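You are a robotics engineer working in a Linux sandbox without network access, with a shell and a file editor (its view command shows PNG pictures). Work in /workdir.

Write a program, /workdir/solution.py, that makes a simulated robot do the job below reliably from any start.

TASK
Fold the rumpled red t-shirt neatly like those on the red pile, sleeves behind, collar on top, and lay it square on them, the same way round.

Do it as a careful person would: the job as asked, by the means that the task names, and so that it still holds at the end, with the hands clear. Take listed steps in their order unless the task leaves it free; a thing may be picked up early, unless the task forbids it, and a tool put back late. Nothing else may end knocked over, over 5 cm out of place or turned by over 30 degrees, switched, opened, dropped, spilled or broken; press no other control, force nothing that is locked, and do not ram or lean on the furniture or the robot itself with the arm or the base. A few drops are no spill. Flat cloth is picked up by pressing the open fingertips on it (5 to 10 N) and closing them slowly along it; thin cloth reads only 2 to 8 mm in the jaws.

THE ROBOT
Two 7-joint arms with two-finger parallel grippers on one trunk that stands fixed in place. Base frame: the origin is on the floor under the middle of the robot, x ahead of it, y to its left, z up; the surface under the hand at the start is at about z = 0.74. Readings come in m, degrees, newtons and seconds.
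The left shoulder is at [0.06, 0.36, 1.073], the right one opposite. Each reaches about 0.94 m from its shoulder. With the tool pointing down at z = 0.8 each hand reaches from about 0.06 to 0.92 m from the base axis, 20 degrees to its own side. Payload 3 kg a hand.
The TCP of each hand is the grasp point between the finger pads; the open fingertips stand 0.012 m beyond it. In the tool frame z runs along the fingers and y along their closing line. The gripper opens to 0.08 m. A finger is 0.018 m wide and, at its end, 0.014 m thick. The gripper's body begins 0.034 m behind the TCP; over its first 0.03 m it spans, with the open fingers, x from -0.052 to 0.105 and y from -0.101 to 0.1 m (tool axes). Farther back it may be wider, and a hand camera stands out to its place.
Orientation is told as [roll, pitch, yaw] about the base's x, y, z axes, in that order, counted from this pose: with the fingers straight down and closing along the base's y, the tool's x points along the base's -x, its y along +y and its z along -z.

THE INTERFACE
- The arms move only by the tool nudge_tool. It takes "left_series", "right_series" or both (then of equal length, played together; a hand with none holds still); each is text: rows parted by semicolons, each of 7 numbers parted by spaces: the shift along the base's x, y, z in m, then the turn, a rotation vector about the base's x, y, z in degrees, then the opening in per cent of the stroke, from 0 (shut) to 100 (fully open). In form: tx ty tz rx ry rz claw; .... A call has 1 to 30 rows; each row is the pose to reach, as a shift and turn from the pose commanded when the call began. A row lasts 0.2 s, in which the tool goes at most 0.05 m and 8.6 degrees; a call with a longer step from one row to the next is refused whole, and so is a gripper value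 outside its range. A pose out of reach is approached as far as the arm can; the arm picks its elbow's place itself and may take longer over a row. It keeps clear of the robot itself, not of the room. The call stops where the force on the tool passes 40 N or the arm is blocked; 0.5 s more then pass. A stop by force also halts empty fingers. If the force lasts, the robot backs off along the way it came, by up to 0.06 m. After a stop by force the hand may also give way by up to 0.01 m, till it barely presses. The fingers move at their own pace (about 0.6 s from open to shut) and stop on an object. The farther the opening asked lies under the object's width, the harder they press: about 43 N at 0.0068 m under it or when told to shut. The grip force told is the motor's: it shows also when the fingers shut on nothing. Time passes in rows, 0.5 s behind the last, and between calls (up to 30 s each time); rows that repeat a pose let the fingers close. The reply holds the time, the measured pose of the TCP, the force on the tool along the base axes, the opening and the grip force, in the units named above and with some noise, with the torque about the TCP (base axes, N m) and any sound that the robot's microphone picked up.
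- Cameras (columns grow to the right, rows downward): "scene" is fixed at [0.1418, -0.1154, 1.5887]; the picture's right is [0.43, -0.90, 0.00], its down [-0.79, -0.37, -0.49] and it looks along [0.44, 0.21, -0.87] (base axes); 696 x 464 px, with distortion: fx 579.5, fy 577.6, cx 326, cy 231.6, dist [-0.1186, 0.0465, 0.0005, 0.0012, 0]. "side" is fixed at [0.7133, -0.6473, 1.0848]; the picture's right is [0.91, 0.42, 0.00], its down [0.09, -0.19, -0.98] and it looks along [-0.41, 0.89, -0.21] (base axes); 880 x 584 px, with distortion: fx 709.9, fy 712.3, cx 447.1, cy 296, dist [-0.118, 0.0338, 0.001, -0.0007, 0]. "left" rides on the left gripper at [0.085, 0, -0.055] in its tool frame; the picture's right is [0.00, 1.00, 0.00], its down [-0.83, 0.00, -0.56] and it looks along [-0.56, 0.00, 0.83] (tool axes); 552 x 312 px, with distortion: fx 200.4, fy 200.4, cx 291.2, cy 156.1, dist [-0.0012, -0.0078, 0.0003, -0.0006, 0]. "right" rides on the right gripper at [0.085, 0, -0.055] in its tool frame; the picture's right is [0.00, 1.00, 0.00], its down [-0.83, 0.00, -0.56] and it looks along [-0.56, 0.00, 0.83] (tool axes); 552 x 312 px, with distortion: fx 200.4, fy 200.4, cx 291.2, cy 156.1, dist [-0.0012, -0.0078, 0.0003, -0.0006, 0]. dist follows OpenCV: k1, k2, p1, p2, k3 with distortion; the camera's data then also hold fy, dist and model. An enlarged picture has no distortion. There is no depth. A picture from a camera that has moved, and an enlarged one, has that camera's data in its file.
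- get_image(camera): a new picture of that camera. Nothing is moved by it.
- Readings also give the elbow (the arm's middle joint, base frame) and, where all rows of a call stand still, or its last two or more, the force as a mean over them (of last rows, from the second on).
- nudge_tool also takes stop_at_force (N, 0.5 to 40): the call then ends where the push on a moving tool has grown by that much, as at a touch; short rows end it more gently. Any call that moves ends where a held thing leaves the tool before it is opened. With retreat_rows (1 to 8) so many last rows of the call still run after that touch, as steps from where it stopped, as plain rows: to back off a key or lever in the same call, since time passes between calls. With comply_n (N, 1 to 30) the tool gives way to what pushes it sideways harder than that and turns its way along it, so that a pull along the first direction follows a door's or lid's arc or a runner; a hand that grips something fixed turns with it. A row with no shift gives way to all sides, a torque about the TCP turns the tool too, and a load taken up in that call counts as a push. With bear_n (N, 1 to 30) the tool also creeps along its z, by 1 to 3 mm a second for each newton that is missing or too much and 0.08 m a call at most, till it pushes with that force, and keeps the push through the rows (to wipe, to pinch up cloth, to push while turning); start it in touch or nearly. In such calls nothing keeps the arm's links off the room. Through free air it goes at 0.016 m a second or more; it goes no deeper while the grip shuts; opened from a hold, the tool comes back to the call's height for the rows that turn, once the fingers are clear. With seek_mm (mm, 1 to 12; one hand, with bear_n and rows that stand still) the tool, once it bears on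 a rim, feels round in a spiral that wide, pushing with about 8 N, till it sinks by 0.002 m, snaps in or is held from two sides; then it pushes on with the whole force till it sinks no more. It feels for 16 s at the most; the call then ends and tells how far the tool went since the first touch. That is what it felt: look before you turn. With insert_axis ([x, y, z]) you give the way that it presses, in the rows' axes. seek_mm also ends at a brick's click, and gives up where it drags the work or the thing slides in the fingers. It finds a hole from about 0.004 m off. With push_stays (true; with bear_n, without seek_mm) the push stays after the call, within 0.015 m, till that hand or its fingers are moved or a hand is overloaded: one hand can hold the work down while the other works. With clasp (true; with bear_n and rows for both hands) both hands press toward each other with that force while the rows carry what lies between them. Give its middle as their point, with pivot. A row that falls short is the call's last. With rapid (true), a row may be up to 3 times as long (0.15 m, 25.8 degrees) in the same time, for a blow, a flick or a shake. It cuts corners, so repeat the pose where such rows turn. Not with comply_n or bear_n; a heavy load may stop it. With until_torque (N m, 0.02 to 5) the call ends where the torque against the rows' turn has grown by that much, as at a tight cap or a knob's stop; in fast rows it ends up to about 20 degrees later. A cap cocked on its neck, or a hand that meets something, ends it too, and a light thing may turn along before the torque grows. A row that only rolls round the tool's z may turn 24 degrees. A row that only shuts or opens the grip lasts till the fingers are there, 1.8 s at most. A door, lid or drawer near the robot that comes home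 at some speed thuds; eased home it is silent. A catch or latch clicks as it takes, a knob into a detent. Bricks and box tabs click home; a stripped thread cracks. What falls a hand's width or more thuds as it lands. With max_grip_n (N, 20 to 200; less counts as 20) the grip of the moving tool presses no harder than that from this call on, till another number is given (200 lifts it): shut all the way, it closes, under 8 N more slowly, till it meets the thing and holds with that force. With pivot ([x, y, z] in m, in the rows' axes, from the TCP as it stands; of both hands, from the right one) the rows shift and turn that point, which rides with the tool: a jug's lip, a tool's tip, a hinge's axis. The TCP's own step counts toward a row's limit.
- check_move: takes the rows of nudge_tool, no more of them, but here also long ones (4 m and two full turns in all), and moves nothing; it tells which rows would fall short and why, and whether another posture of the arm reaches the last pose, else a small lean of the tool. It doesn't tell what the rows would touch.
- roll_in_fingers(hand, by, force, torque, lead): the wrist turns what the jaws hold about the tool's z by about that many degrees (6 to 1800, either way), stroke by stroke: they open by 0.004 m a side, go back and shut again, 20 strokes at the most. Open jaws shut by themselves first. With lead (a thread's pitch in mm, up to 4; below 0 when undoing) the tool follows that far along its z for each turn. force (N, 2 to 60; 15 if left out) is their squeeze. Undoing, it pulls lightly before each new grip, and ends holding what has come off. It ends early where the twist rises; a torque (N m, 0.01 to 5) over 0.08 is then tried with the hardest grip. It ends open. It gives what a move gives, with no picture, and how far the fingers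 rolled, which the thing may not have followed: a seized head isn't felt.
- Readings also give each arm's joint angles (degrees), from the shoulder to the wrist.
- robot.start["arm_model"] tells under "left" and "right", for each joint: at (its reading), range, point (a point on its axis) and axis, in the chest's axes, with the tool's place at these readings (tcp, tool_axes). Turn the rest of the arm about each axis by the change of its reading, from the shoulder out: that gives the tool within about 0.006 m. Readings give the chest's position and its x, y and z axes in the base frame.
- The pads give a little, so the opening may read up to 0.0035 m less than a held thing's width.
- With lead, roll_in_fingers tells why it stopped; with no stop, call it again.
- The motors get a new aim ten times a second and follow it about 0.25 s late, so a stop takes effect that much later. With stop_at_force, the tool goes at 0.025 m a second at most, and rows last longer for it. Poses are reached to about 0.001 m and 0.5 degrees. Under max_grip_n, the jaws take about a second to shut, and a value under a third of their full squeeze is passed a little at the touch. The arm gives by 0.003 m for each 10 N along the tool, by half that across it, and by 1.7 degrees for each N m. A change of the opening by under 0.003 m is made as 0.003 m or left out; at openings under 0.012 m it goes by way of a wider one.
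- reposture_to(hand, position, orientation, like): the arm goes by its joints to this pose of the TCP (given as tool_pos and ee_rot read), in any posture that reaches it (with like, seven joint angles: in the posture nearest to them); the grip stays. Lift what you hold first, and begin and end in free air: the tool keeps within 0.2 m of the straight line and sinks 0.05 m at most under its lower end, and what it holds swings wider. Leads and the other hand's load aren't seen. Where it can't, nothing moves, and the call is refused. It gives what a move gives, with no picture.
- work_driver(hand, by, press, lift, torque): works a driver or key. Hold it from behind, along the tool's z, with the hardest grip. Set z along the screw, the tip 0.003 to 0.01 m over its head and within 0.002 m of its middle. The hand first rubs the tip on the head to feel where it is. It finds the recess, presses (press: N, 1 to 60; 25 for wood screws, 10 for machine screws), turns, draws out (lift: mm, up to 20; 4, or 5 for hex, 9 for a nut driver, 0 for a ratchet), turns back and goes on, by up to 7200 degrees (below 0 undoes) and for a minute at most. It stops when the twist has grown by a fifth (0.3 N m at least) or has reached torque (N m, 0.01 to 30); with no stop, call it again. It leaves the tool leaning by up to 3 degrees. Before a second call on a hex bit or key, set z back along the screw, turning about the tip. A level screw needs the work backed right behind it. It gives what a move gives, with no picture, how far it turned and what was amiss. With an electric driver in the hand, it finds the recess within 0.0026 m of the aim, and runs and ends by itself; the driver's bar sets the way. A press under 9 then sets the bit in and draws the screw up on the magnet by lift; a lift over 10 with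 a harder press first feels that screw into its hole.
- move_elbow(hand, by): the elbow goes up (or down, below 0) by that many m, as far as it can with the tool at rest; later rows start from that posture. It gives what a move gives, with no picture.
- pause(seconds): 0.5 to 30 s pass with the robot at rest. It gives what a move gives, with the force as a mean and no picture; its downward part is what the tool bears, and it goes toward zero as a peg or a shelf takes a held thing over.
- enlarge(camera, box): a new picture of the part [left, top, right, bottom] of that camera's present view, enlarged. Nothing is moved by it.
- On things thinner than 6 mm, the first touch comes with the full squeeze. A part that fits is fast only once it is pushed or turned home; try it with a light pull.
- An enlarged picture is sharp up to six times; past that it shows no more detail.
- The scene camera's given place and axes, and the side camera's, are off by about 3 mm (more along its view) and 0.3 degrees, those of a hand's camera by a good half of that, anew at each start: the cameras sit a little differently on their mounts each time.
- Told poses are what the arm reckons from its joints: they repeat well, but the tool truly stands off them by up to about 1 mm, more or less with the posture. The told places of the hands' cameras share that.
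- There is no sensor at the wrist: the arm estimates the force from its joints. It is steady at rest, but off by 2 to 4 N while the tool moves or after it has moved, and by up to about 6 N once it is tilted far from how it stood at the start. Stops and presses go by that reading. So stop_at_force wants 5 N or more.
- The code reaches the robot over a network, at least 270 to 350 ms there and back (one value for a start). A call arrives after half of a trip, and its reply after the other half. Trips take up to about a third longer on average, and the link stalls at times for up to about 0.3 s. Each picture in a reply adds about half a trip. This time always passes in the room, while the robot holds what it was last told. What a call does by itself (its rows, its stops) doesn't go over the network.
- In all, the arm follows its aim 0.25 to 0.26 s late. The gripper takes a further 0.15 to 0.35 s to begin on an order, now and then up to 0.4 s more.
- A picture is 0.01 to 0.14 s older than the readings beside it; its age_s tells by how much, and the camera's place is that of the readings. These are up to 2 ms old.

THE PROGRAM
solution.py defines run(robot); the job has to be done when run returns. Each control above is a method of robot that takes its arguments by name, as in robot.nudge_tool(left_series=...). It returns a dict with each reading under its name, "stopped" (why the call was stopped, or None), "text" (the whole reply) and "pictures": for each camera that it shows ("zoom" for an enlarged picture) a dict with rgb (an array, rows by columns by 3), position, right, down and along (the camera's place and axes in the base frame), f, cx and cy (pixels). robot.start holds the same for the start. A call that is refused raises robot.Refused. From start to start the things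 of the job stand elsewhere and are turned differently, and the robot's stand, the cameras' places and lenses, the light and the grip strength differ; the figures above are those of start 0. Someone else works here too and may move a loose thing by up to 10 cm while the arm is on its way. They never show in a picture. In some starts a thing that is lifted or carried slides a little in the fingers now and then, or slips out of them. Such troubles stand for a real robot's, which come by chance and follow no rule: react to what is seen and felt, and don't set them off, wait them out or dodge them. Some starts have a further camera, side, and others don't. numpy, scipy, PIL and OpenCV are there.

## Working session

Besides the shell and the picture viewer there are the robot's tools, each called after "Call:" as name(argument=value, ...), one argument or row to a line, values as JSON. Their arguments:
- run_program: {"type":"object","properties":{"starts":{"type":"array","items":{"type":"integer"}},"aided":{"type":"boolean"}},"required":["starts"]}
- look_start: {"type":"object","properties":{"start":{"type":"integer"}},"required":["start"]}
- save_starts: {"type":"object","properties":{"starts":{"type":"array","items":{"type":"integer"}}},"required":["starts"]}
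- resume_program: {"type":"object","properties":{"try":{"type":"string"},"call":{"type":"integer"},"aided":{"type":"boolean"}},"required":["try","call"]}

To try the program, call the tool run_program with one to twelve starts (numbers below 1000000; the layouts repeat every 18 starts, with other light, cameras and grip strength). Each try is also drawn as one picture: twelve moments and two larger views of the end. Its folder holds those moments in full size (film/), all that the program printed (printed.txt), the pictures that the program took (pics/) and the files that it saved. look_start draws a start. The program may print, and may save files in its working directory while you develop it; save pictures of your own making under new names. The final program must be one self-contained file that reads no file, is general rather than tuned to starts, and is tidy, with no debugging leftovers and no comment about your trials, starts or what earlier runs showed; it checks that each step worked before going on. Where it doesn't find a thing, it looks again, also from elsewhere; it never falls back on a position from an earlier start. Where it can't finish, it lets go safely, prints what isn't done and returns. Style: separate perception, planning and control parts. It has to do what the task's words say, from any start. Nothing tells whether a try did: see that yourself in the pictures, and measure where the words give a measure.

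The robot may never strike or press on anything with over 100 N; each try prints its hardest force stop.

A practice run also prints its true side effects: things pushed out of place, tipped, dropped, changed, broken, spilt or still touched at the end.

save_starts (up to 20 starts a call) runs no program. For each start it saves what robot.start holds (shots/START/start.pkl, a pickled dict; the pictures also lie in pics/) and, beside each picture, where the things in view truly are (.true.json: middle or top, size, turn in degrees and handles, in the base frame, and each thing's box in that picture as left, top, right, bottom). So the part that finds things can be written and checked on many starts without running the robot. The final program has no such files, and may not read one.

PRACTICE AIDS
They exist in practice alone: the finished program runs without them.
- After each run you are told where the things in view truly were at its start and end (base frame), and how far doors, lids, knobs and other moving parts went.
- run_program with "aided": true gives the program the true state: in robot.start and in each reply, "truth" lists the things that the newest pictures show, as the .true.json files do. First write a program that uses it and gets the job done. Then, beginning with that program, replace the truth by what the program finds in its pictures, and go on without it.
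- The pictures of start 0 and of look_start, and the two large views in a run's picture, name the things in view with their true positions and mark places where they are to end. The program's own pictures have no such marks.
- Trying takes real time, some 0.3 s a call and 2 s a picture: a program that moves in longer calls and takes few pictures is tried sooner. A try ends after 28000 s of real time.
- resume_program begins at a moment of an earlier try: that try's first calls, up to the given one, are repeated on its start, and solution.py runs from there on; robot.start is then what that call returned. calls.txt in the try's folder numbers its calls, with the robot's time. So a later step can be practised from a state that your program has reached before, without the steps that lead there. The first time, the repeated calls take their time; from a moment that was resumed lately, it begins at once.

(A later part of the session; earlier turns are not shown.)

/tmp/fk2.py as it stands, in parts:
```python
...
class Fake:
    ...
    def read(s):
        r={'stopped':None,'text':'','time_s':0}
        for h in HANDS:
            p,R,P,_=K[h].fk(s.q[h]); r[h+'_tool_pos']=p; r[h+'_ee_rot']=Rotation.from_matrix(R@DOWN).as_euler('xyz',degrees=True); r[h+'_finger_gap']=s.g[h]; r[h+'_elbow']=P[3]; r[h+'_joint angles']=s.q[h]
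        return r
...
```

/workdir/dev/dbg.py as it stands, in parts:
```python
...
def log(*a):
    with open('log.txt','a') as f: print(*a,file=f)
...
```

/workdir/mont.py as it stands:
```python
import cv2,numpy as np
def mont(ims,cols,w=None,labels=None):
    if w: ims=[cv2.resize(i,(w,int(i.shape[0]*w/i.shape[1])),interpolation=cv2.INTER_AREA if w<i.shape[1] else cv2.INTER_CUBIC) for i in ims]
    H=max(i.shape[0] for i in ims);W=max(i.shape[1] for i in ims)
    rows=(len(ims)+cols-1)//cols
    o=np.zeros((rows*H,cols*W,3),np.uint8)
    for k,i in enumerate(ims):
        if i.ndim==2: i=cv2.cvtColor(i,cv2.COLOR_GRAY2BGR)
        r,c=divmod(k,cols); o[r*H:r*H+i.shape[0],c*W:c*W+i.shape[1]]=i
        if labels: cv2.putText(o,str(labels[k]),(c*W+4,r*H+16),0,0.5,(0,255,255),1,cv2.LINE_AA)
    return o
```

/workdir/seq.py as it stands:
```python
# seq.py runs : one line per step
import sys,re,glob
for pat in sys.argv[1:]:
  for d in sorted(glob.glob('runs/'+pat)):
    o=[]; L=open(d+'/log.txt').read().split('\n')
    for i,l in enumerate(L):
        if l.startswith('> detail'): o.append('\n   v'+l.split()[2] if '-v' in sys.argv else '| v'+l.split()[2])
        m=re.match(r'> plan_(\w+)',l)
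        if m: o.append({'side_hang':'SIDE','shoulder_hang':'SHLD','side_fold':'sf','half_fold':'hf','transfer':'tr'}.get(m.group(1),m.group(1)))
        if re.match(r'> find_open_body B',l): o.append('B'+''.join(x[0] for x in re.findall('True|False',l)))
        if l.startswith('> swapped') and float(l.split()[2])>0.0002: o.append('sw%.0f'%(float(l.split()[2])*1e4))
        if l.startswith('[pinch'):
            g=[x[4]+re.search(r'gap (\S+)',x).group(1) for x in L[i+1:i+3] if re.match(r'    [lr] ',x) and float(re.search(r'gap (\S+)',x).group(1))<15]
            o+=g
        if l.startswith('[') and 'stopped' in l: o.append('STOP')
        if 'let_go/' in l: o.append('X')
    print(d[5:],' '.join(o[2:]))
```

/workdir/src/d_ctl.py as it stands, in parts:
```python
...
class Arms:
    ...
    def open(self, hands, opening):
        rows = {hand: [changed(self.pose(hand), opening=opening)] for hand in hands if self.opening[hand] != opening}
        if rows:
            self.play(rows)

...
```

```bash
cd /workdir && grep -n -B3 -A3 -m1 'stopped' runs/033_start231/log.txt | cut -c1-360; grep -A22 'plan_transfer' runs/033_start231/log.txt | head -30| cut -c1-360; echo; grep -B22 -A5 -m1 'stopped' runs/033_start232/log.txt | cut -c1-360; cat runs/033_start23[12]/printed.txt | cut -c1-300
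```

```text
205-    l 0.573 -0.038 0.761 | 45 8 -8 | F -1 -1 6 | gap 6.1 | el 0.26 0.17 1.25 | q 45 43 -6 110 17 18 70
206-[carry_out] t=220.3 real=876 
207-    l 0.354 0.388 0.808 | 80 -10 -0 | F 1 2 3 | gap 5.6 | el 0.15 0.36 1.39 | q 31 1 -36 168 1 21 74
208:[release/carry_out] t=223.0 real=898 stopped in row 8 (left hand): the arm was blocked; the commanded pose is now the measured one
209-    l 0.335 0.391 0.891 | 80 -15 -2 | F 2 -0 -1 | gap 35.5 | el 0.03 0.43 1.39 | q 25 -22 -36 167 -17 49 86
210-    !! ['the left forearm leant on something, up to 13 N', 'stops so far: 1']
211-[let_go/run] t=225.0 real=900 stopped in row 1 (left hand): the arm was blocked; the commanded pose is now the measured one
> plan_transfer M[{l:(0.571 -0.036 0.767 45.355 7.643 -7.549 42.000)} {l:l[(0.571 -0.036 0.767 45.355 7.643 -7.549 0.000) (0.618 -0.005 0.775 29.854 0.000 -0.000 0.000) (0.616 0.012 0.775 31.720 0.000 -0.000 0.000) (
[go] t=204.2 real=697 
    l 0.571 -0.037 0.857 | 45 8 -8 | F 1 0 -0 | gap 79.8 | el 0.22 0.20 1.30 | q 48 30 -10 114 14 26 73
[open/take] t=206.0 real=699 
    l 0.571 -0.036 0.857 | 45 8 -8 | F 1 0 -0 | gap 33.9 | el 0.22 0.20 1.30 | q 48 30 -10 114 14 26 73
> swapped 0.00000
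[pinch/take] t=208.2 real=710 
    l 0.571 -0.036 0.768 | 45 8 -8 | F 0 -0 1 | gap 33.9 | el 0.26 0.17 1.25 | q 45 42 -6 111 17 18 70
[pinch/take] t=210.7 real=730 
    l 0.573 -0.038 0.761 | 45 8 -8 | F -1 -1 6 | gap 6.1 | el 0.26 0.17 1.25 | q 45 43 -6 110 17 18 70
[carry_out] t=220.3 real=876 
    l 0.354 0.388 0.808 | 80 -10 -0 | F 1 2 3 | gap 5.6 | el 0.15 0.36 1.39 | q 31 1 -36 168 1 21 74
[release/carry_out] t=223.0 real=898 stopped in row 8 (left hand): the arm was blocked; the commanded pose is now the measured one
    l 0.335 0.391 0.891 | 80 -15 -2 | F 2 -0 -1 | gap 35.5 | el 0.03 0.43 1.39 | q 25 -22 -36 167 -17 49 86
    !! ['the left forearm leant on something, up to 13 N', 'stops so far: 1']
[let_go/run] t=225.0 real=900 stopped in row 1 (left hand): the arm was blocked; the commanded pose is now the measured one
    l 0.334 0.391 0.893 | 80 -16 -2 | F 2 0 -1 | gap 35.5 | el 0.03 0.42 1.39 | q 20 -22 -30 167 -14 49 84
    !! ['the left forearm leant on something, up to 32 N', 'stops so far: 2']
[let_go/run] t=226.5 real=901 
    l 0.334 0.391 0.894 | 80 -16 -2 | F 2 0 -1 | gap 47.7 | el 0.03 0.42 1.39 | q 20 -22 -30 167 -14 49 84
    !! ['stops so far: 2']
[let_go/run] t=228.2 real=903 stopped in row 3 (left hand): the arm was blocked; the commanded pose is now the measured one
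    l 0.333 0.418 0.984 | 80 -15 -2 | F 0 -0 -0 | gap 47.7 | el -0.05 0.43 1.37 | q 15 -36 -27 161 -16 69 83

[go] t=270.5 real=970 
    r 0.539 -0.132 1.195 | 90 0 -15 | F -2 -0 -1 | gap 48.5 | el 0.13 -0.32 1.39 | q 37 -1 -6 101 -13 88 -58
[open/aim] t=272.0 real=972 
    r 0.539 -0.132 1.195 | 90 0 -15 | F -2 -0 -1 | gap 80.0 | el 0.13 -0.32 1.39 | q 37 -1 -6 101 -13 88 -58
> detail 10 G((0.537 -0.137) a0.063 p0.0)
> find_open_body None
> find_folded_body B[F[(0.399 0.001) 135.0] t[1 -1] True True]
> plan_half_fold M[{l:(0.474 0.038 0.762 -134.958 -3.687 -10.450 42.000), r:(0.363 -0.070 0.762 45.042 13.978 7.241 42.000)} {l:l[(0.435 0.077 0.766 -134.958 -3.687 -10.450 0.000) (0.443 0.068 0.812 -134.958 -3.687 -1
[go] t=278.3 real=983 
    r 0.363 -0.070 0.852 | 45 14 7 | F -2 -1 -2 | gap 80.0 | el 0.14 -0.29 1.38 | q 56 5 -19 159 -41 2 33
[go] t=280.9 real=985 
    l 0.474 0.037 0.852 | -135 -4 -10 | F 1 -0 1 | gap 47.9 | el 0.20 0.27 1.35 | q 28 17 8 134 18 27 -115
[open/take] t=282.4 real=987 
    l 0.474 0.038 0.852 | -135 -4 -10 | F 1 -0 1 | gap 33.8 | el 0.20 0.27 1.35 | q 28 17 9 134 18 27 -115
    r 0.363 -0.070 0.852 | 45 14 7 | F -2 -0 -3 | gap 34.1 | el 0.14 -0.29 1.38 | q 56 5 -19 159 -41 2 33
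> swapped 0.00000
[pinch/take] t=284.5 real=992 
    l 0.474 0.037 0.761 | -135 -4 -11 | F 2 1 1 | gap 33.8 | el 0.26 0.24 1.30 | q 26 31 11 131 20 16 -118
    r 0.363 -0.070 0.762 | 45 14 7 | F -0 1 -1 | gap 34.1 | el 0.17 -0.17 1.32 | q 73 29 -34 153 -42 -18 41
[pinch/take] t=287.8 real=1008 
    l 0.474 0.036 0.758 | -135 -4 -11 | F 2 1 6 | gap 2.2 | el 0.26 0.24 1.30 | q 26 32 11 131 20 15 -118
    r 0.365 -0.068 0.756 | 45 14 7 | F -2 -0 7 | gap 3.4 | el 0.17 -0.16 1.31 | q 73 31 -34 152 -41 -19 41
[carry_out] t=291.5 real=1032 stopped in row 4 (left hand): the arm was blocked; the commanded pose is now the measured one
    l 0.438 0.069 0.762 | -135 -3 -11 | F 2 -1 0 | gap 2.0 | el 0.33 0.45 1.23 | q -32 52 55 135 -71 30 -56
    r 0.329 -0.036 0.762 | 45 14 7 | F 0 -1 -2 | gap 3.4 | el 0.13 -0.15 1.31 | q 85 31 -40 151 -50 -17 57
    !! ['the left forearm leant on something, up to 39 N', 'stops so far: 1']
[let_go/run] t=292.8 real=1040 stopped in row 1 (left hand): the arm was blocked; the commanded pose is now the measured one
    l 0.437 0.067 0.767 | -135 -4 -11 | F 2 -0 0 | gap 2.0 | el 0.33 0.45 1.23 | q -32 52 56 135 -70 31 -57
a move was stopped: stopped in row 8 (left hand): the arm was blocked; the commanded pose is now the measured one
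a move was stopped: stopped (left hand): the arm was blocked (forearm on something outside); the commanded pose is now the measured one
EXC AttributeError("'NoneType' object has no attribute 'area'")
the left hand holds no cloth
a move was stopped: stopped in row 4 (left hand): the arm was blocked; the commanded pose is now the measured one
a move was stopped: stopped (left hand): the arm was blocked (forearm on something outside); the commanded pose is now the measured one
a move fell short
```

```bash
cd /workdir && python3 vv.py 8 0.62 '033_start218:L4,L3,L2,L1' '033_start219:L4,L3,L2,L1' '033_start222:L4,L3,L2,L1' '033_start223:L4,L3,L2,L1' '033_start224:L4,L3,L2,L1' '033_start225:L4,L3,L2,L1' '033_start226:L4,L3,L2,L1' '033_start228:L4,L3,L2,L1' '033_start229:L4,L3,L2,L1' '033_start232:L4,L3,L2,L1'
```

```text
(1356, 1573, 3)
```

View /workdir/view/a.png

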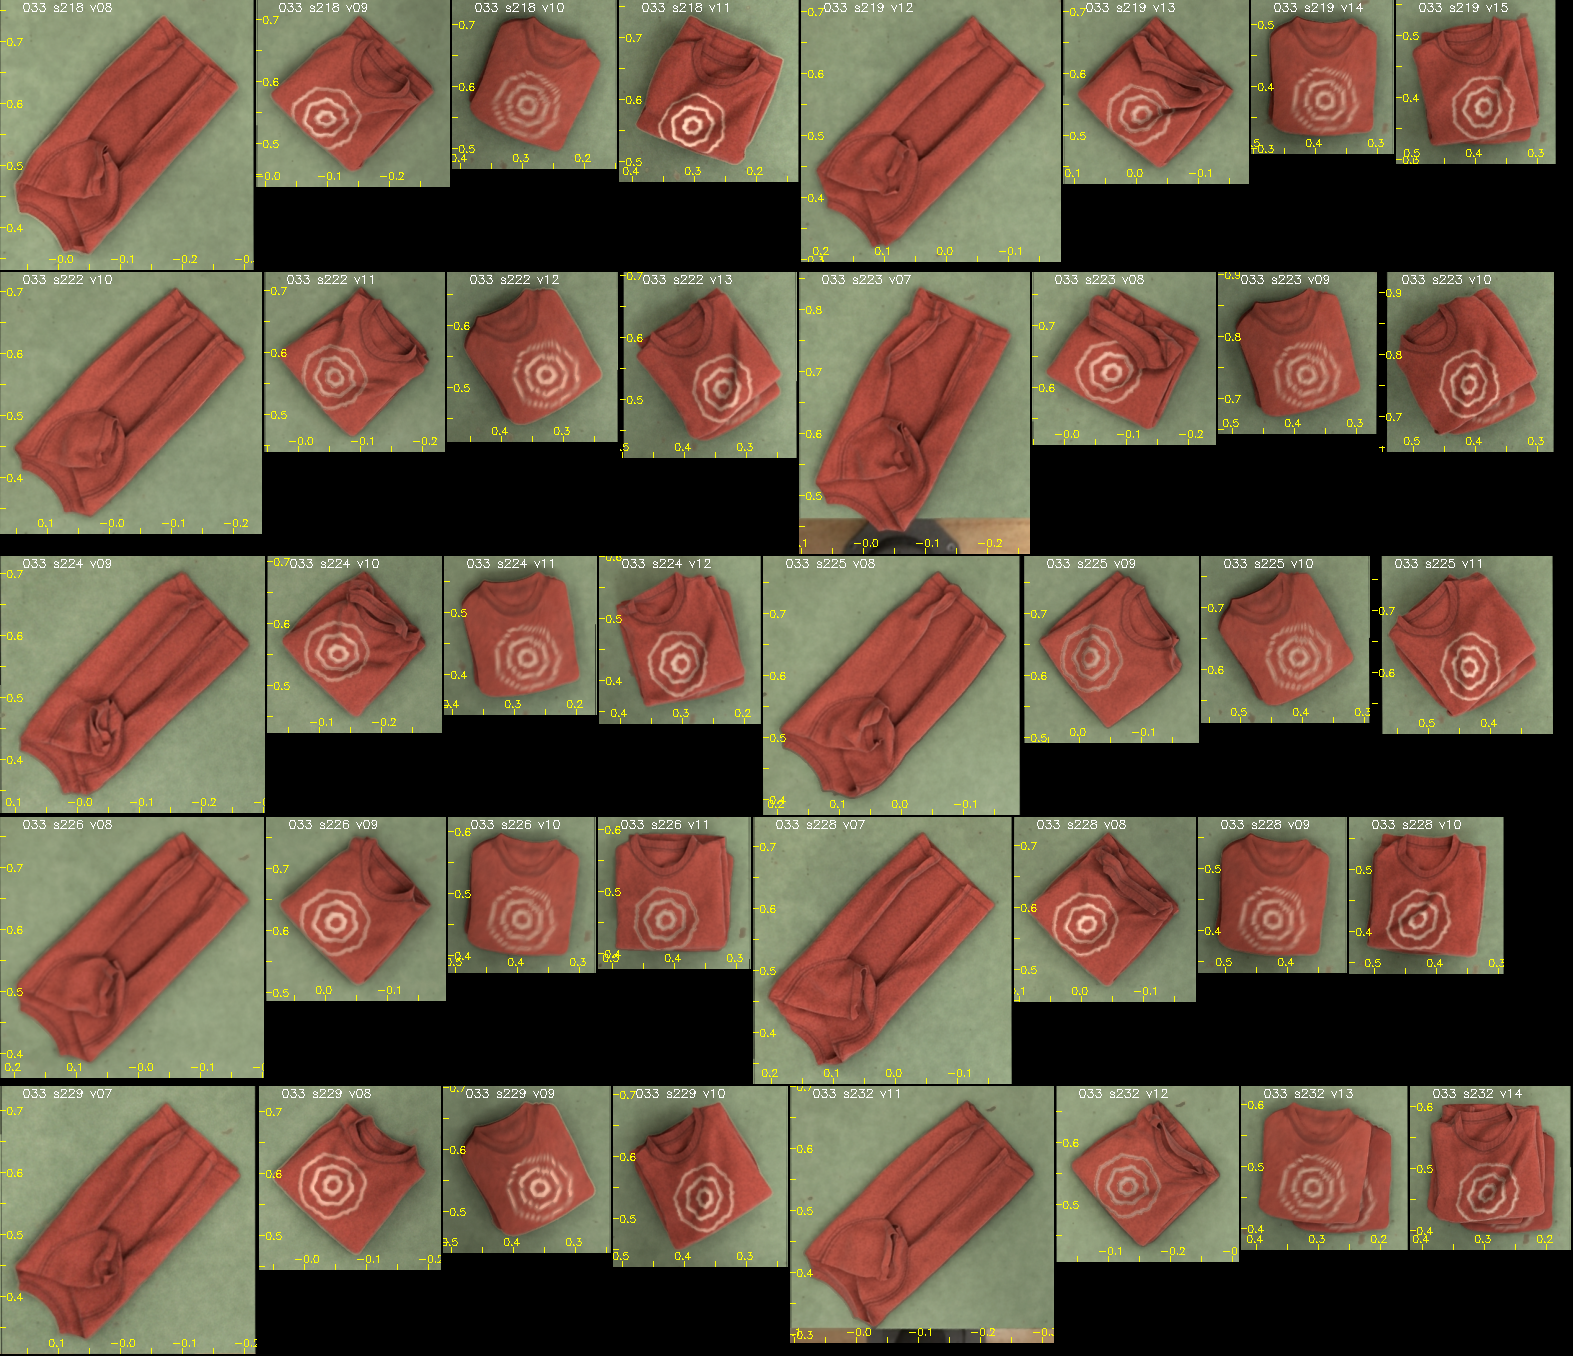

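```bash
cd /workdir && cat ov.py; python3 - <<'E'
import glob,re
for d in sorted(glob.glob('runs/03[23]_*')):
    L=open(d+'/log.txt').read().split('\n')
    for i,l in enumerate(L):
        if l.startswith('> plan_half_fold'):
            k=[j for j in range(i,min(i+30,len(L))) if L[j].startswith('[pinch')]
            if len(k)>=2:
                s=[]
                for h in (1,2):
                    a=L[k[0]+h].split(); b=L[k[1]+h].split()
                    s.append('%s %s %s z%s->%s ln%s,%s F%s gap%s'%(b[0],b[1],b[2],a[3],b[3],b[6],b[7],b[12],b[15]))
                print(d[5:],' | '.join(s))
E
```

```text
# ov.py: overlay planned pinches on the top view that preceded them: ov.py plan_name size 'run_start' ...
import sys,re,glob,numpy as np,cv2
name=sys.argv[1]; R=float(sys.argv[2].partition("x")[0]); tiles=[]
for pat in sys.argv[3:]:
  for d in sorted(glob.glob('runs/'+pat)):
    L=open(d+'/log.txt').read().split('\n'); v=None
    for i,l in enumerate(L):
        if l.startswith('> detail'): v=int(l.split()[2])
        if l.startswith('> '+name):
            P=[np.array([float(x) for x in m.split()]) for m in re.findall(r'[lr]:\(([^)]*)\)',l)[:2]]
            gaps=[]
            for j in range(i,len(L)):
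                if L[j].startswith('[pinch') and not any('gap 33' in x for x in L[j+1:j+2]): gaps=[re.search(r'gap (\S+)',x).group(1)+' z'+x.split()[3][2:] for x in L[j+1:j+3] if 'gap' in x]; break
            z=np.load(d+'/v%02d.npz'%v); rgb=z['rgb'].astype(np.float32); low=z['low']; rgb=np.clip(rgb*(200/np.percentile(rgb[...,0],90)),0,255).astype(np.uint8)
            c=np.mean([p[:2] for p in P],axis=0); S=int(sys.argv[2].partition("x")[2] or 2000); n=int(2*R*S)
            px=lambda p:(int((c[1]+R-p[1])*S),int((c[0]+R-p[0])*S))
            xx,yy=np.meshgrid(c[1]+R-np.arange(n)/S,c[0]+R-np.arange(n)/S)
            im=cv2.remap(rgb,((xx-low[1])*1000).astype(np.float32),((yy-low[0])*1000).astype(np.float32),cv2.INTER_CUBIC)
            for p in P:
                a=np.radians(p[3]); u=np.array([np.cos(a),np.sin(a)]); w=np.array([-u[1],u[0]]); o=p[6]*0.0004
                for s in(1,-1): cv2.polylines(im,[np.array([px(p[:2]+u*k+s*w*m) for k,m in((-.009,o),(.009,o),(.009,o+.014),(-.009,o+.014))])],True,(0,255,255),1)
            cv2.putText(im,d[5:]+' '+' '.join(gaps),(3,12),0,.42,(255,255,255)); tiles.append(im)
C=max(1,1800//tiles[0].shape[1]); tiles+=[tiles[0]*0]*(-len(tiles)%C if len(tiles)>C else 0)
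cv2.imwrite('view/a.png',np.vstack([np.hstack(tiles[i:i+C]) for i in range(0,len(tiles),C)])[...,::-1])
032_start199 l 0.479 0.176 z0.762->0.755 ln-4,-11 F7 gap3.0 | r 0.372 0.065 z0.762->0.756 ln14,7 F6 gap5.4
032_start203 l 0.475 0.119 z0.761->0.755 ln-4,-10 F7 gap1.8 | r 0.373 0.020 z0.762->0.756 ln14,7 F7 gap3.1
032_start204 l 0.480 0.131 z0.762->0.757 ln-5,-10 F6 gap2.6 | r 0.355 0.035 z0.762->0.757 ln15,6 F5 gap3.0
032_start212 l 0.480 0.139 z0.763->0.757 ln-5,-10 F7 gap2.3 | r 0.357 0.037 z0.763->0.758 ln15,6 F6 gap2.3
033_start218 l 0.471 0.064 z0.762->0.755 ln-3,-11 F6 gap1.8 | r 0.366 -0.044 z0.762->0.757 ln14,8 F6 gap1.8
033_start219 l 0.456 0.185 z0.762->0.756 ln-3,-11 F6 gap0.0 | r 0.348 0.070 z0.762->0.758 ln13,8 F5 gap1.8
033_start219 l 0.454 0.189 z0.762->0.755 ln-3,-11 F7 gap0.0 | r 0.345 0.076 z0.762->0.757 ln13,8 F7 gap1.8
033_start219 l 0.454 0.190 z0.762->0.755 ln-3,-11 F6 gap0.0 | r 0.347 0.071 z0.761->0.757 ln14,8 F6 gap3.2
033_start219 l 0.446 0.193 z0.762->0.755 ln-3,-11 F7 gap0.0 | r 0.343 0.078 z0.762->0.757 ln14,9 F7 gap3.5
033_start219 l 0.442 0.198 z0.763->0.755 ln-3,-11 F6 gap0.0 | r 0.337 0.088 z0.762->0.758 ln14,8 F7 gap3.2
033_start219 l 0.438 0.200 z0.762->0.757 ln-4,-11 F7 gap1.8 | r 0.329 0.091 z0.762->0.758 ln14,8 F6 gap3.2
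033_start222 l 0.459 0.141 z0.761->0.757 ln-4,-11 F7 gap2.0 | r 0.346 0.024 z0.762->0.755 ln14,8 F6 gap0.0
033_start222 l 0.450 0.140 z0.762->0.760 ln-4,-11 F7 gap2.3 | r 0.346 0.030 z0.763->0.756 ln14,8 F6 gap0.0
033_start222 l 0.445 0.145 z0.762->0.758 ln-3,-10 F7 gap2.8 | r 0.344 0.031 z0.763->0.758 ln14,8 F7 gap1.8
033_start223 l 0.524 0.073 z0.763->0.759 ln-1,-11 F7 gap1.7 | r 0.469 -0.064 z0.762->0.758 ln9,7 F5 gap4.8
033_start224 l 0.455 0.079 z0.761->0.755 ln-4,-11 F7 gap0.0 | r 0.352 -0.018 z0.762->0.755 ln14,7 F7 gap4.7
033_start224 l 0.449 0.079 z0.762->0.756 ln-4,-10 F8 gap5.8 | r 0.351 -0.013 z0.761->0.756 ln14,7 F7 gap4.0
033_start225 l 0.522 0.185 z0.763->0.755 ln-4,-11 F7 gap4.4 | r 0.411 0.076 z0.763->0.759 ln14,7 F6 gap2.0
033_start226 l 0.512 0.189 z0.762->0.755 ln-3,-10 F8 gap0.0 | r 0.397 0.073 z0.762->0.755 ln14,8 F7 gap1.8
033_start226 l 0.507 0.190 z0.762->0.757 ln-3,-11 F6 gap1.9 | r 0.395 0.077 z0.762->0.755 ln14,8 F6 gap2.7
033_start228 l 0.460 0.199 z0.762->0.755 ln-3,-10 F8 gap2.9 | r 0.357 0.089 z0.762->0.757 ln14,8 F7 gap5.8
033_start229 l 0.445 0.163 z0.761->0.757 ln-3,-11 F6 gap3.0 | r 0.339 0.053 z0.763->0.758 ln14,8 F6 gap2.7
033_start231 l 0.447 0.091 z0.762->0.756 ln-3,-11 F6 gap2.1 | r 0.342 -0.026 z0.762->0.758 ln14,8 F5 gap3.5
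033_start232 l 0.475 0.035 z0.761->0.756 ln-4,-11 F6 gap0.0 | r 0.371 -0.073 z0.762->0.756 ln14,7 F1 gap3.6
033_start232 l 0.474 0.036 z0.761->0.758 ln-4,-11 F6 gap2.2 | r 0.365 -0.068 z0.762->0.756 ln14,7 F7 gap3.4
033_start232 l 0.432 0.075 z0.762->0.757 ln-4,-11 F6 gap2.2 | r 0.323 -0.024 z0.762->0.756 ln14,7 F5 gap3.5
```

```bash
cd /workdir && python3 ov.py plan_half_fold 0.12x1480 '033_start21*' '033_start22[24568]' '033_start232'
```

```text
(no output)
```

View /workdir/view/a.png

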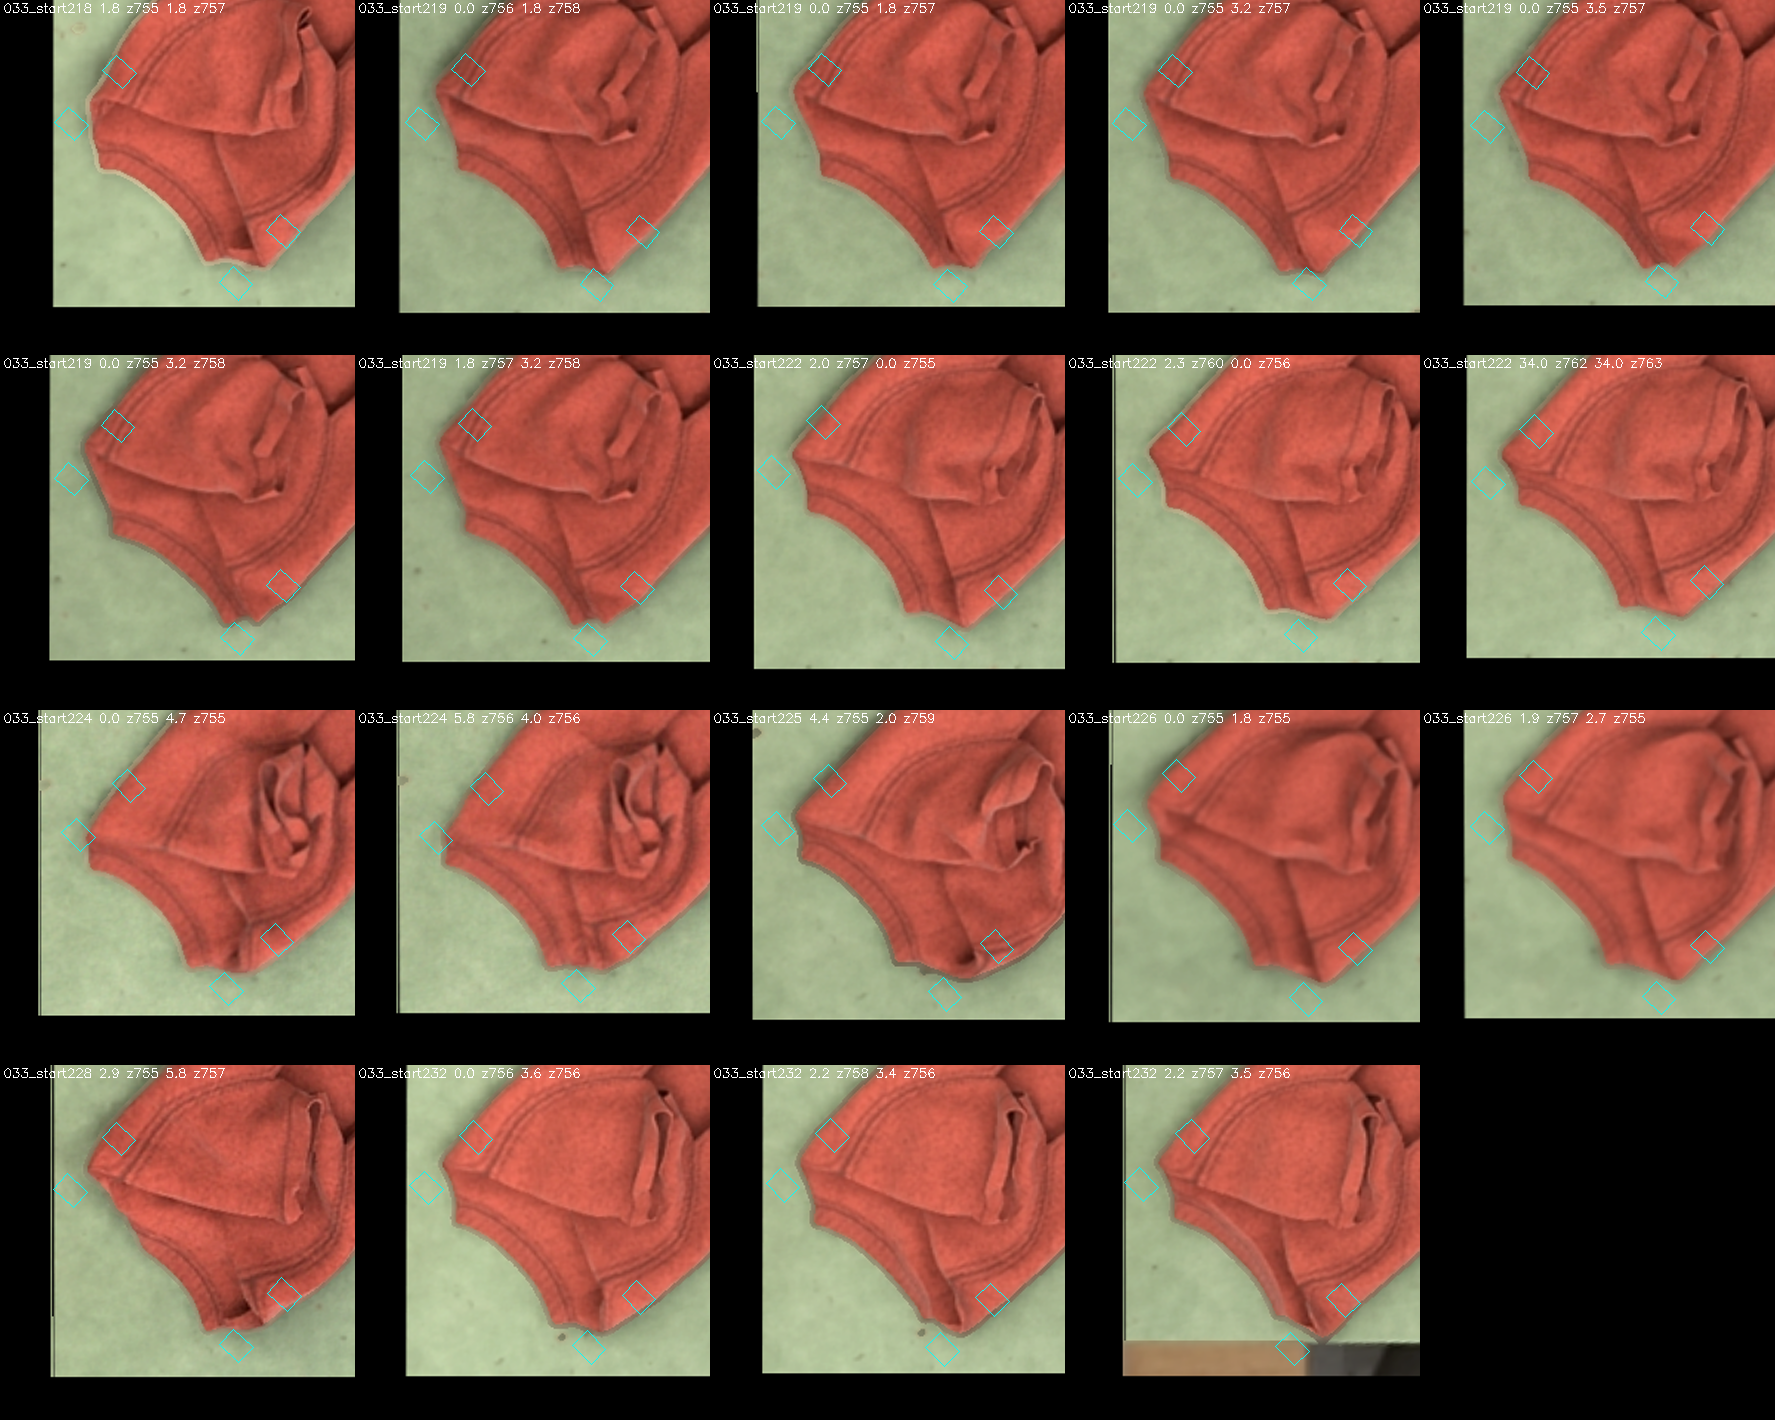

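```bash
cd /workdir && ls dev; cat dev/which.py; ls -t dev | head -3; cat dev/$(ls -t dev | grep '^x' | head -1); grep -n -A16 'def plan_half_fold' src_029/c_plan.py; python3 seq.py '02[5-9]_*' '03[01]_*' | grep -o '^[0-9]*_start[0-9]*\|hf l[0-9.]* r[0-9.]*' | tr '\n' ' ' | sed 's/ \(0[23][0-9]_\)/\n\1/g' | grep hf | column -c 200; head -5 runs/033_start219/calls.txt | cut -c1-200
```

```text
dbg.py
e1.py
e10.py
e11.py
e12.py
e13.py
e2.py
e3.py
e4.py
e5.py
e6.py
e7.py
e8.py
e9.py
lib.py
v.py
which.py
x18.py
x19.py
x20.py
x21.py
x22.py
x23.py
x27.py
x28.py
FP={0: (0.14, -0.12, 1.59), 1: (0.7, 0.04, 1.71), 2: (0.31, -0.19, 1.68), 3: (0.24, -0.18, 1.67), 4: (0.23, -0.13, 1.64), 5: (0.41, -0.01, 1.74), 6: (0.24, 0.2, 1.64), 7: (0.47, -0.06, 1.65), 8: (0.68, -0.0, 1.65), 9: (0.67, 0.14, 1.56), 10: (0.79, 0.1, 1.64), 11: (0.29, -0.28, 1.67), 12: (0.12, 0.36, 1.99), 13: (0.18, 0.05, 1.66), 14: (0.36, -0.17, 1.68), 15: (0.25, -0.27, 1.66), 16: (0.3, -0.21, 1.69), 17: (0.27, -0.23, 1.66)}
def which(robot):
    p=robot.start['pictures']['scene']['position']
    return min(FP,key=lambda k:np.linalg.norm(p-FP[k]))
dbg.py
x28.py
x27.py

L=[0,2,3,4,5,7,9,11,12,13,16,17]
def run(robot):
    k=L.index(which(robot)); P.update(inset=(0.115,0.095,0.075)[k%3],drag=(0.02,0.009)[k%2]); log('> P',P['inset'],P['drag']); Job(robot).run()
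232:def plan_half_fold(strip, frame, length):
233-    """Folds the collar end over the hem, by the shoulders. A strip whose hem is out of reach is drawn nearer first."""
234-    local = frame.local(strip.outline)
235-    top = local[(local[:, 0] > -0.08) & (local[:, 0] < -0.035), 1]
236-    draw = max(0, distance(frame.world((-0.34, -0.07)), ROBOT_SHOULDER["left"][:2]) - 0.78)
237-    points = {}
238-    for hand in HANDS:
239-        side = -SIDE[hand]
240-        corner = frame.world((-0.02, side * max(np.max(side * top) - P['corner_in'], 0.07)))
241-        points[hand] = strip.edge_near(corner).point - BITE * unit(frame.angle)
242-    pinches, paths = pair_pinches(points, dict.fromkeys(HANDS, frame.angle + 180), 0.004), {}
243-    for hand, point in points.items():
244-        along, across = frame.local(point)
245-        drawn = changed(pinches[hand], draw * unit(frame.angle), 0.004, 0)
246-        goal = frame.world((draw - 2 * length - along - BITE + TIP, across))
247-        paths[hand] = [drawn] + arc(hand, drawn, goal, P['half_z'], P['half_rise'] * (length - 0.03))
248-    return Move(pinches, paths, frame.angle + 180)
1 3.0 s reposture_to
2 5.6 s reposture_to
3 6.0 s get_image
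4 6.5 s get_image
5 6.9 s get_imagebash: column: command not found
```

```bash
cd /workdir && grep -n "corner_in" src_029/*.py | head -3; python3 seq.py '02[5-9]_*' '03[01]_*' | grep -o '^[0-9]*_start[0-9]*\|hf l[0-9.]* r[0-9.]*' | tr '\n' ' ' | sed 's/ \(0[23][0-9]_\)/\n\1/g' | grep hf | paste - - - -; for s in 218 219 222 224 225 226 228 229 231 232 223; do python3 - <<E
import re
d='runs/033_start$s'
L=open(d+'/log.txt').read().split('\n')
i=[k for k,l in enumerate(L) if l.startswith('> plan_half_fold')][0]
t=[float(re.search(r't=(\S+)',l).group(1)) for l in L[:i] if l.startswith('[release')][-1]
C=[l.split() for l in open(d+'/calls.txt')]
import os
print($s,t,[c[0] for c in C if abs(float(c[1])-t)<0.06], any('side' in f for f in os.listdir(d+'/pics')))
E
done; cat util.py | head -40
```

```text
src_029/c_plan.py:201:P = dict(inset=0.10, stretch=0.0, corner_in=0.009, side_rise=0.72, side_z=0.026, side_extra=0.006, half_rise=0.75,
src_029/c_plan.py:240:        corner = frame.world((-0.02, side * max(np.max(side * top) - P['corner_in'], 0.07)))
029_start0 hf l2.7 r2.9	029_start11 hf l2.1 r2.9	029_start13 hf l2.0 r2.7	029_start16 hf l2.6 r3.4
029_start17 hf l1.9 r5.6	029_start2 hf l2.8 r3.0	029_start3 hf l2.8 r2.8	029_start4 hf l2.6 r2.6
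029_start5 hf l2.1 r2.7	029_start9 hf l2.9 r2.6 		
218 189.1 ['96'] True
219 147.6 ['79'] True
222 191.3 ['96'] True
224 191.4 ['98'] True
225 195.8 ['96'] True
226 152.5 ['79'] True
228 157.5 ['81'] True
229 155.9 ['79'] True
231 151.0 ['79'] True
232 233.9 ['113'] True
223 173.2 ['84'] True
import numpy as np, cv2, json, pickle, glob
from mont import mont
def load(png):
    p=json.load(open(png[:-4]+'.json'))
    for k in ('position','right','down','along'): p[k]=np.array(p[k])
    p['rgb']=cv2.imread(png)[...,::-1].copy()
    return p
def project(p,P):
    d=np.asarray(P,float)-p['position']; z=d@p['along']
    x=d@p['right']/z; y=d@p['down']/z
    if p.get('dist') is not None:
        k1,k2,p1,p2,k3=p['dist']; r=x*x+y*y
        s=1+r*(k1+r*(k2+r*k3))
        x,y=x*s+2*p1*x*y+p2*(r+2*x*x), y*s+p1*(r+2*y*y)+2*p2*x*y
    uv=np.stack([p['cx']+p['f']*x,p['cy']+p.get('fy',p['f'])*y],-1)
    uv[z<=0]=-1000
    return uv
def ortho(p,x0=0.15,x1=1.05,y0=-0.7,y1=0.7,z=0.745,res=0.002):
    X,Y=np.meshgrid(np.arange(x1,x0,-res),np.arange(y1,y0,-res),indexing='ij')
    uv=project(p,np.stack([X,Y,X*0+z],-1)).astype(np.float32)
    return cv2.remap(p['rgb'],uv[...,0],uv[...,1],cv2.INTER_CUBIC)[...,::-1].copy()
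def grid(im,x1=1.05,y1=0.7,res=0.002,step=0.1):
    o=im.copy()
    for x in np.arange(0,1.3,step):
        r=int(round((x1-x)/res)); cv2.line(o,(0,r),(o.shape[1],r),(255,255,255),1); cv2.putText(im,'%.2f'%x,(2,r),0,0.4,(0,255,255))
    for y in np.arange(-1,1,step):
        c=int(round((y1-y)/res)); cv2.line(o,(c,0),(c,o.shape[0]),(255,255,255),1); cv2.putText(im,'%.2f'%y,(c,im.shape[0]-3),0,0.4,(0,255,255))
    return cv2.addWeighted(im,0.8,o,0.2,0)
```

View /workdir/runs/033_start224/film.png

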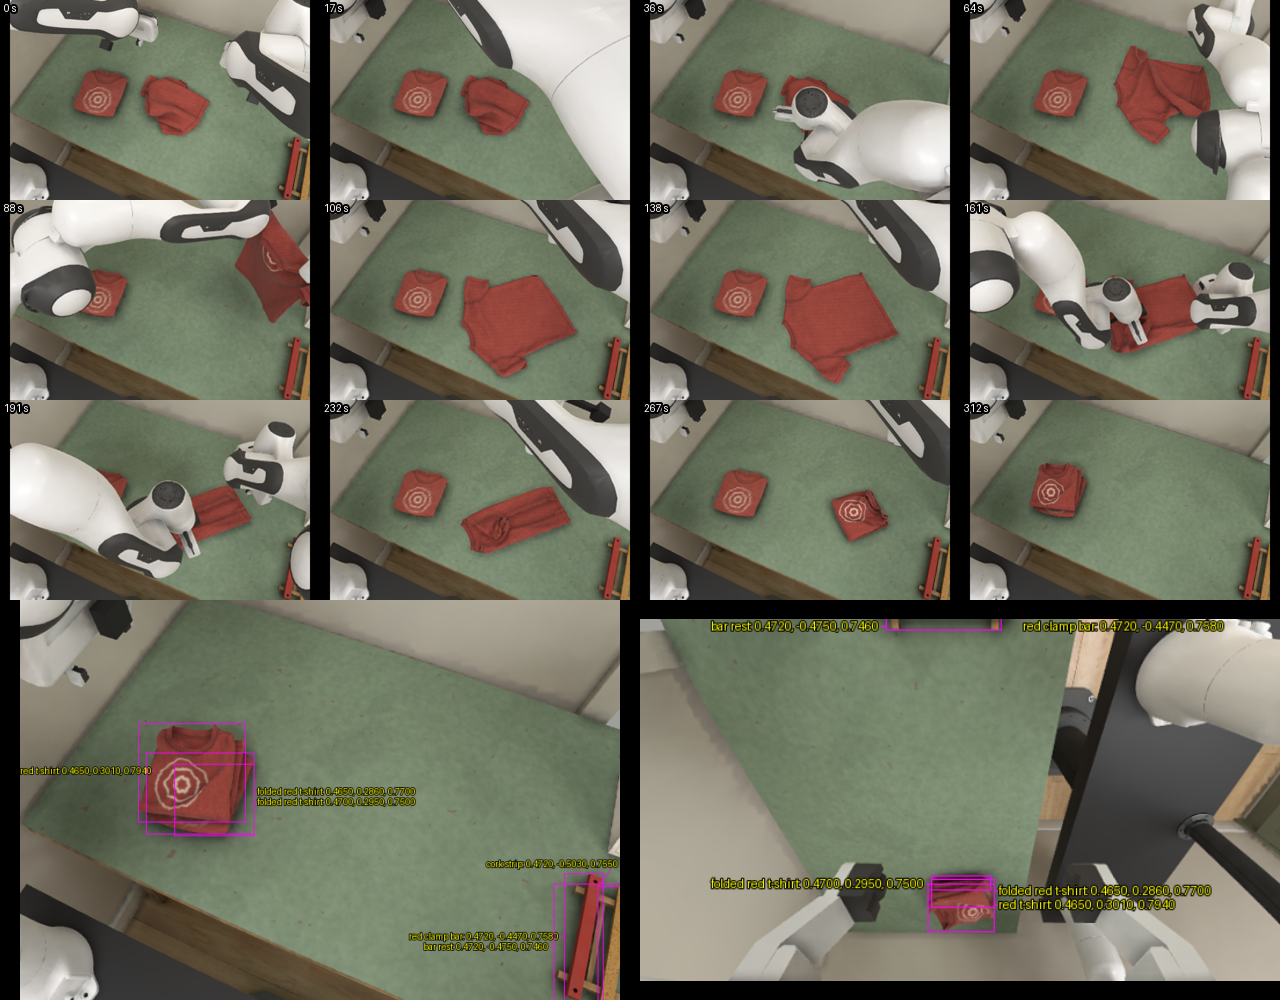

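```bash
cd /workdir && ls runs/033_start224/pics | tail -12; cat last.py | head -30; cat mont.py
```

```text
163_zoom.json
163_zoom.png
167_left.json
167_left.png
168_zoom.json
168_zoom.png
172_scene.json
172_scene.png
181_left.json
181_left.png
182_zoom.json
182_zoom.png
import sys
from util import *
# last.py run cols [box]: all zooms as ortho, others raw
run=sys.argv[1]; box=[float(v) for v in sys.argv[3:]] or [0.25,0.80,-0.40,0.15,0.0009]
ims=[]
for f in sorted(glob.glob('runs/%03d_*/pics/*.png'%int(run))):
    if '/000_' in f: continue
    if 'zoom' in f: ims.append(grid(ortho(load(f),*box[:4],res=box[4]),box[1],box[3],box[4],0.05))
    else:
        i=cv2.imread(f); w=int((box[3]-box[2])/box[4]); ims.append(cv2.resize(i,(w,i.shape[0]*w//i.shape[1]),interpolation=cv2.INTER_AREA))
cv2.imwrite('view/a.png',mont(ims,int(sys.argv[2])))
import cv2,numpy as np
def mont(ims,cols,w=None,labels=None):
    if w: ims=[cv2.resize(i,(w,int(i.shape[0]*w/i.shape[1])),interpolation=cv2.INTER_AREA if w<i.shape[1] else cv2.INTER_CUBIC) for i in ims]
    H=max(i.shape[0] for i in ims);W=max(i.shape[1] for i in ims)
    rows=(len(ims)+cols-1)//cols
    o=np.zeros((rows*H,cols*W,3),np.uint8)
    for k,i in enumerate(ims):
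        if i.ndim==2: i=cv2.cvtColor(i,cv2.COLOR_GRAY2BGR)
        r,c=divmod(k,cols); o[r*H:r*H+i.shape[0],c*W:c*W+i.shape[1]]=i
        if labels: cv2.putText(o,str(labels[k]),(c*W+4,r*H+16),0,0.5,(0,255,255),1,cv2.LINE_AA)
    return o
```

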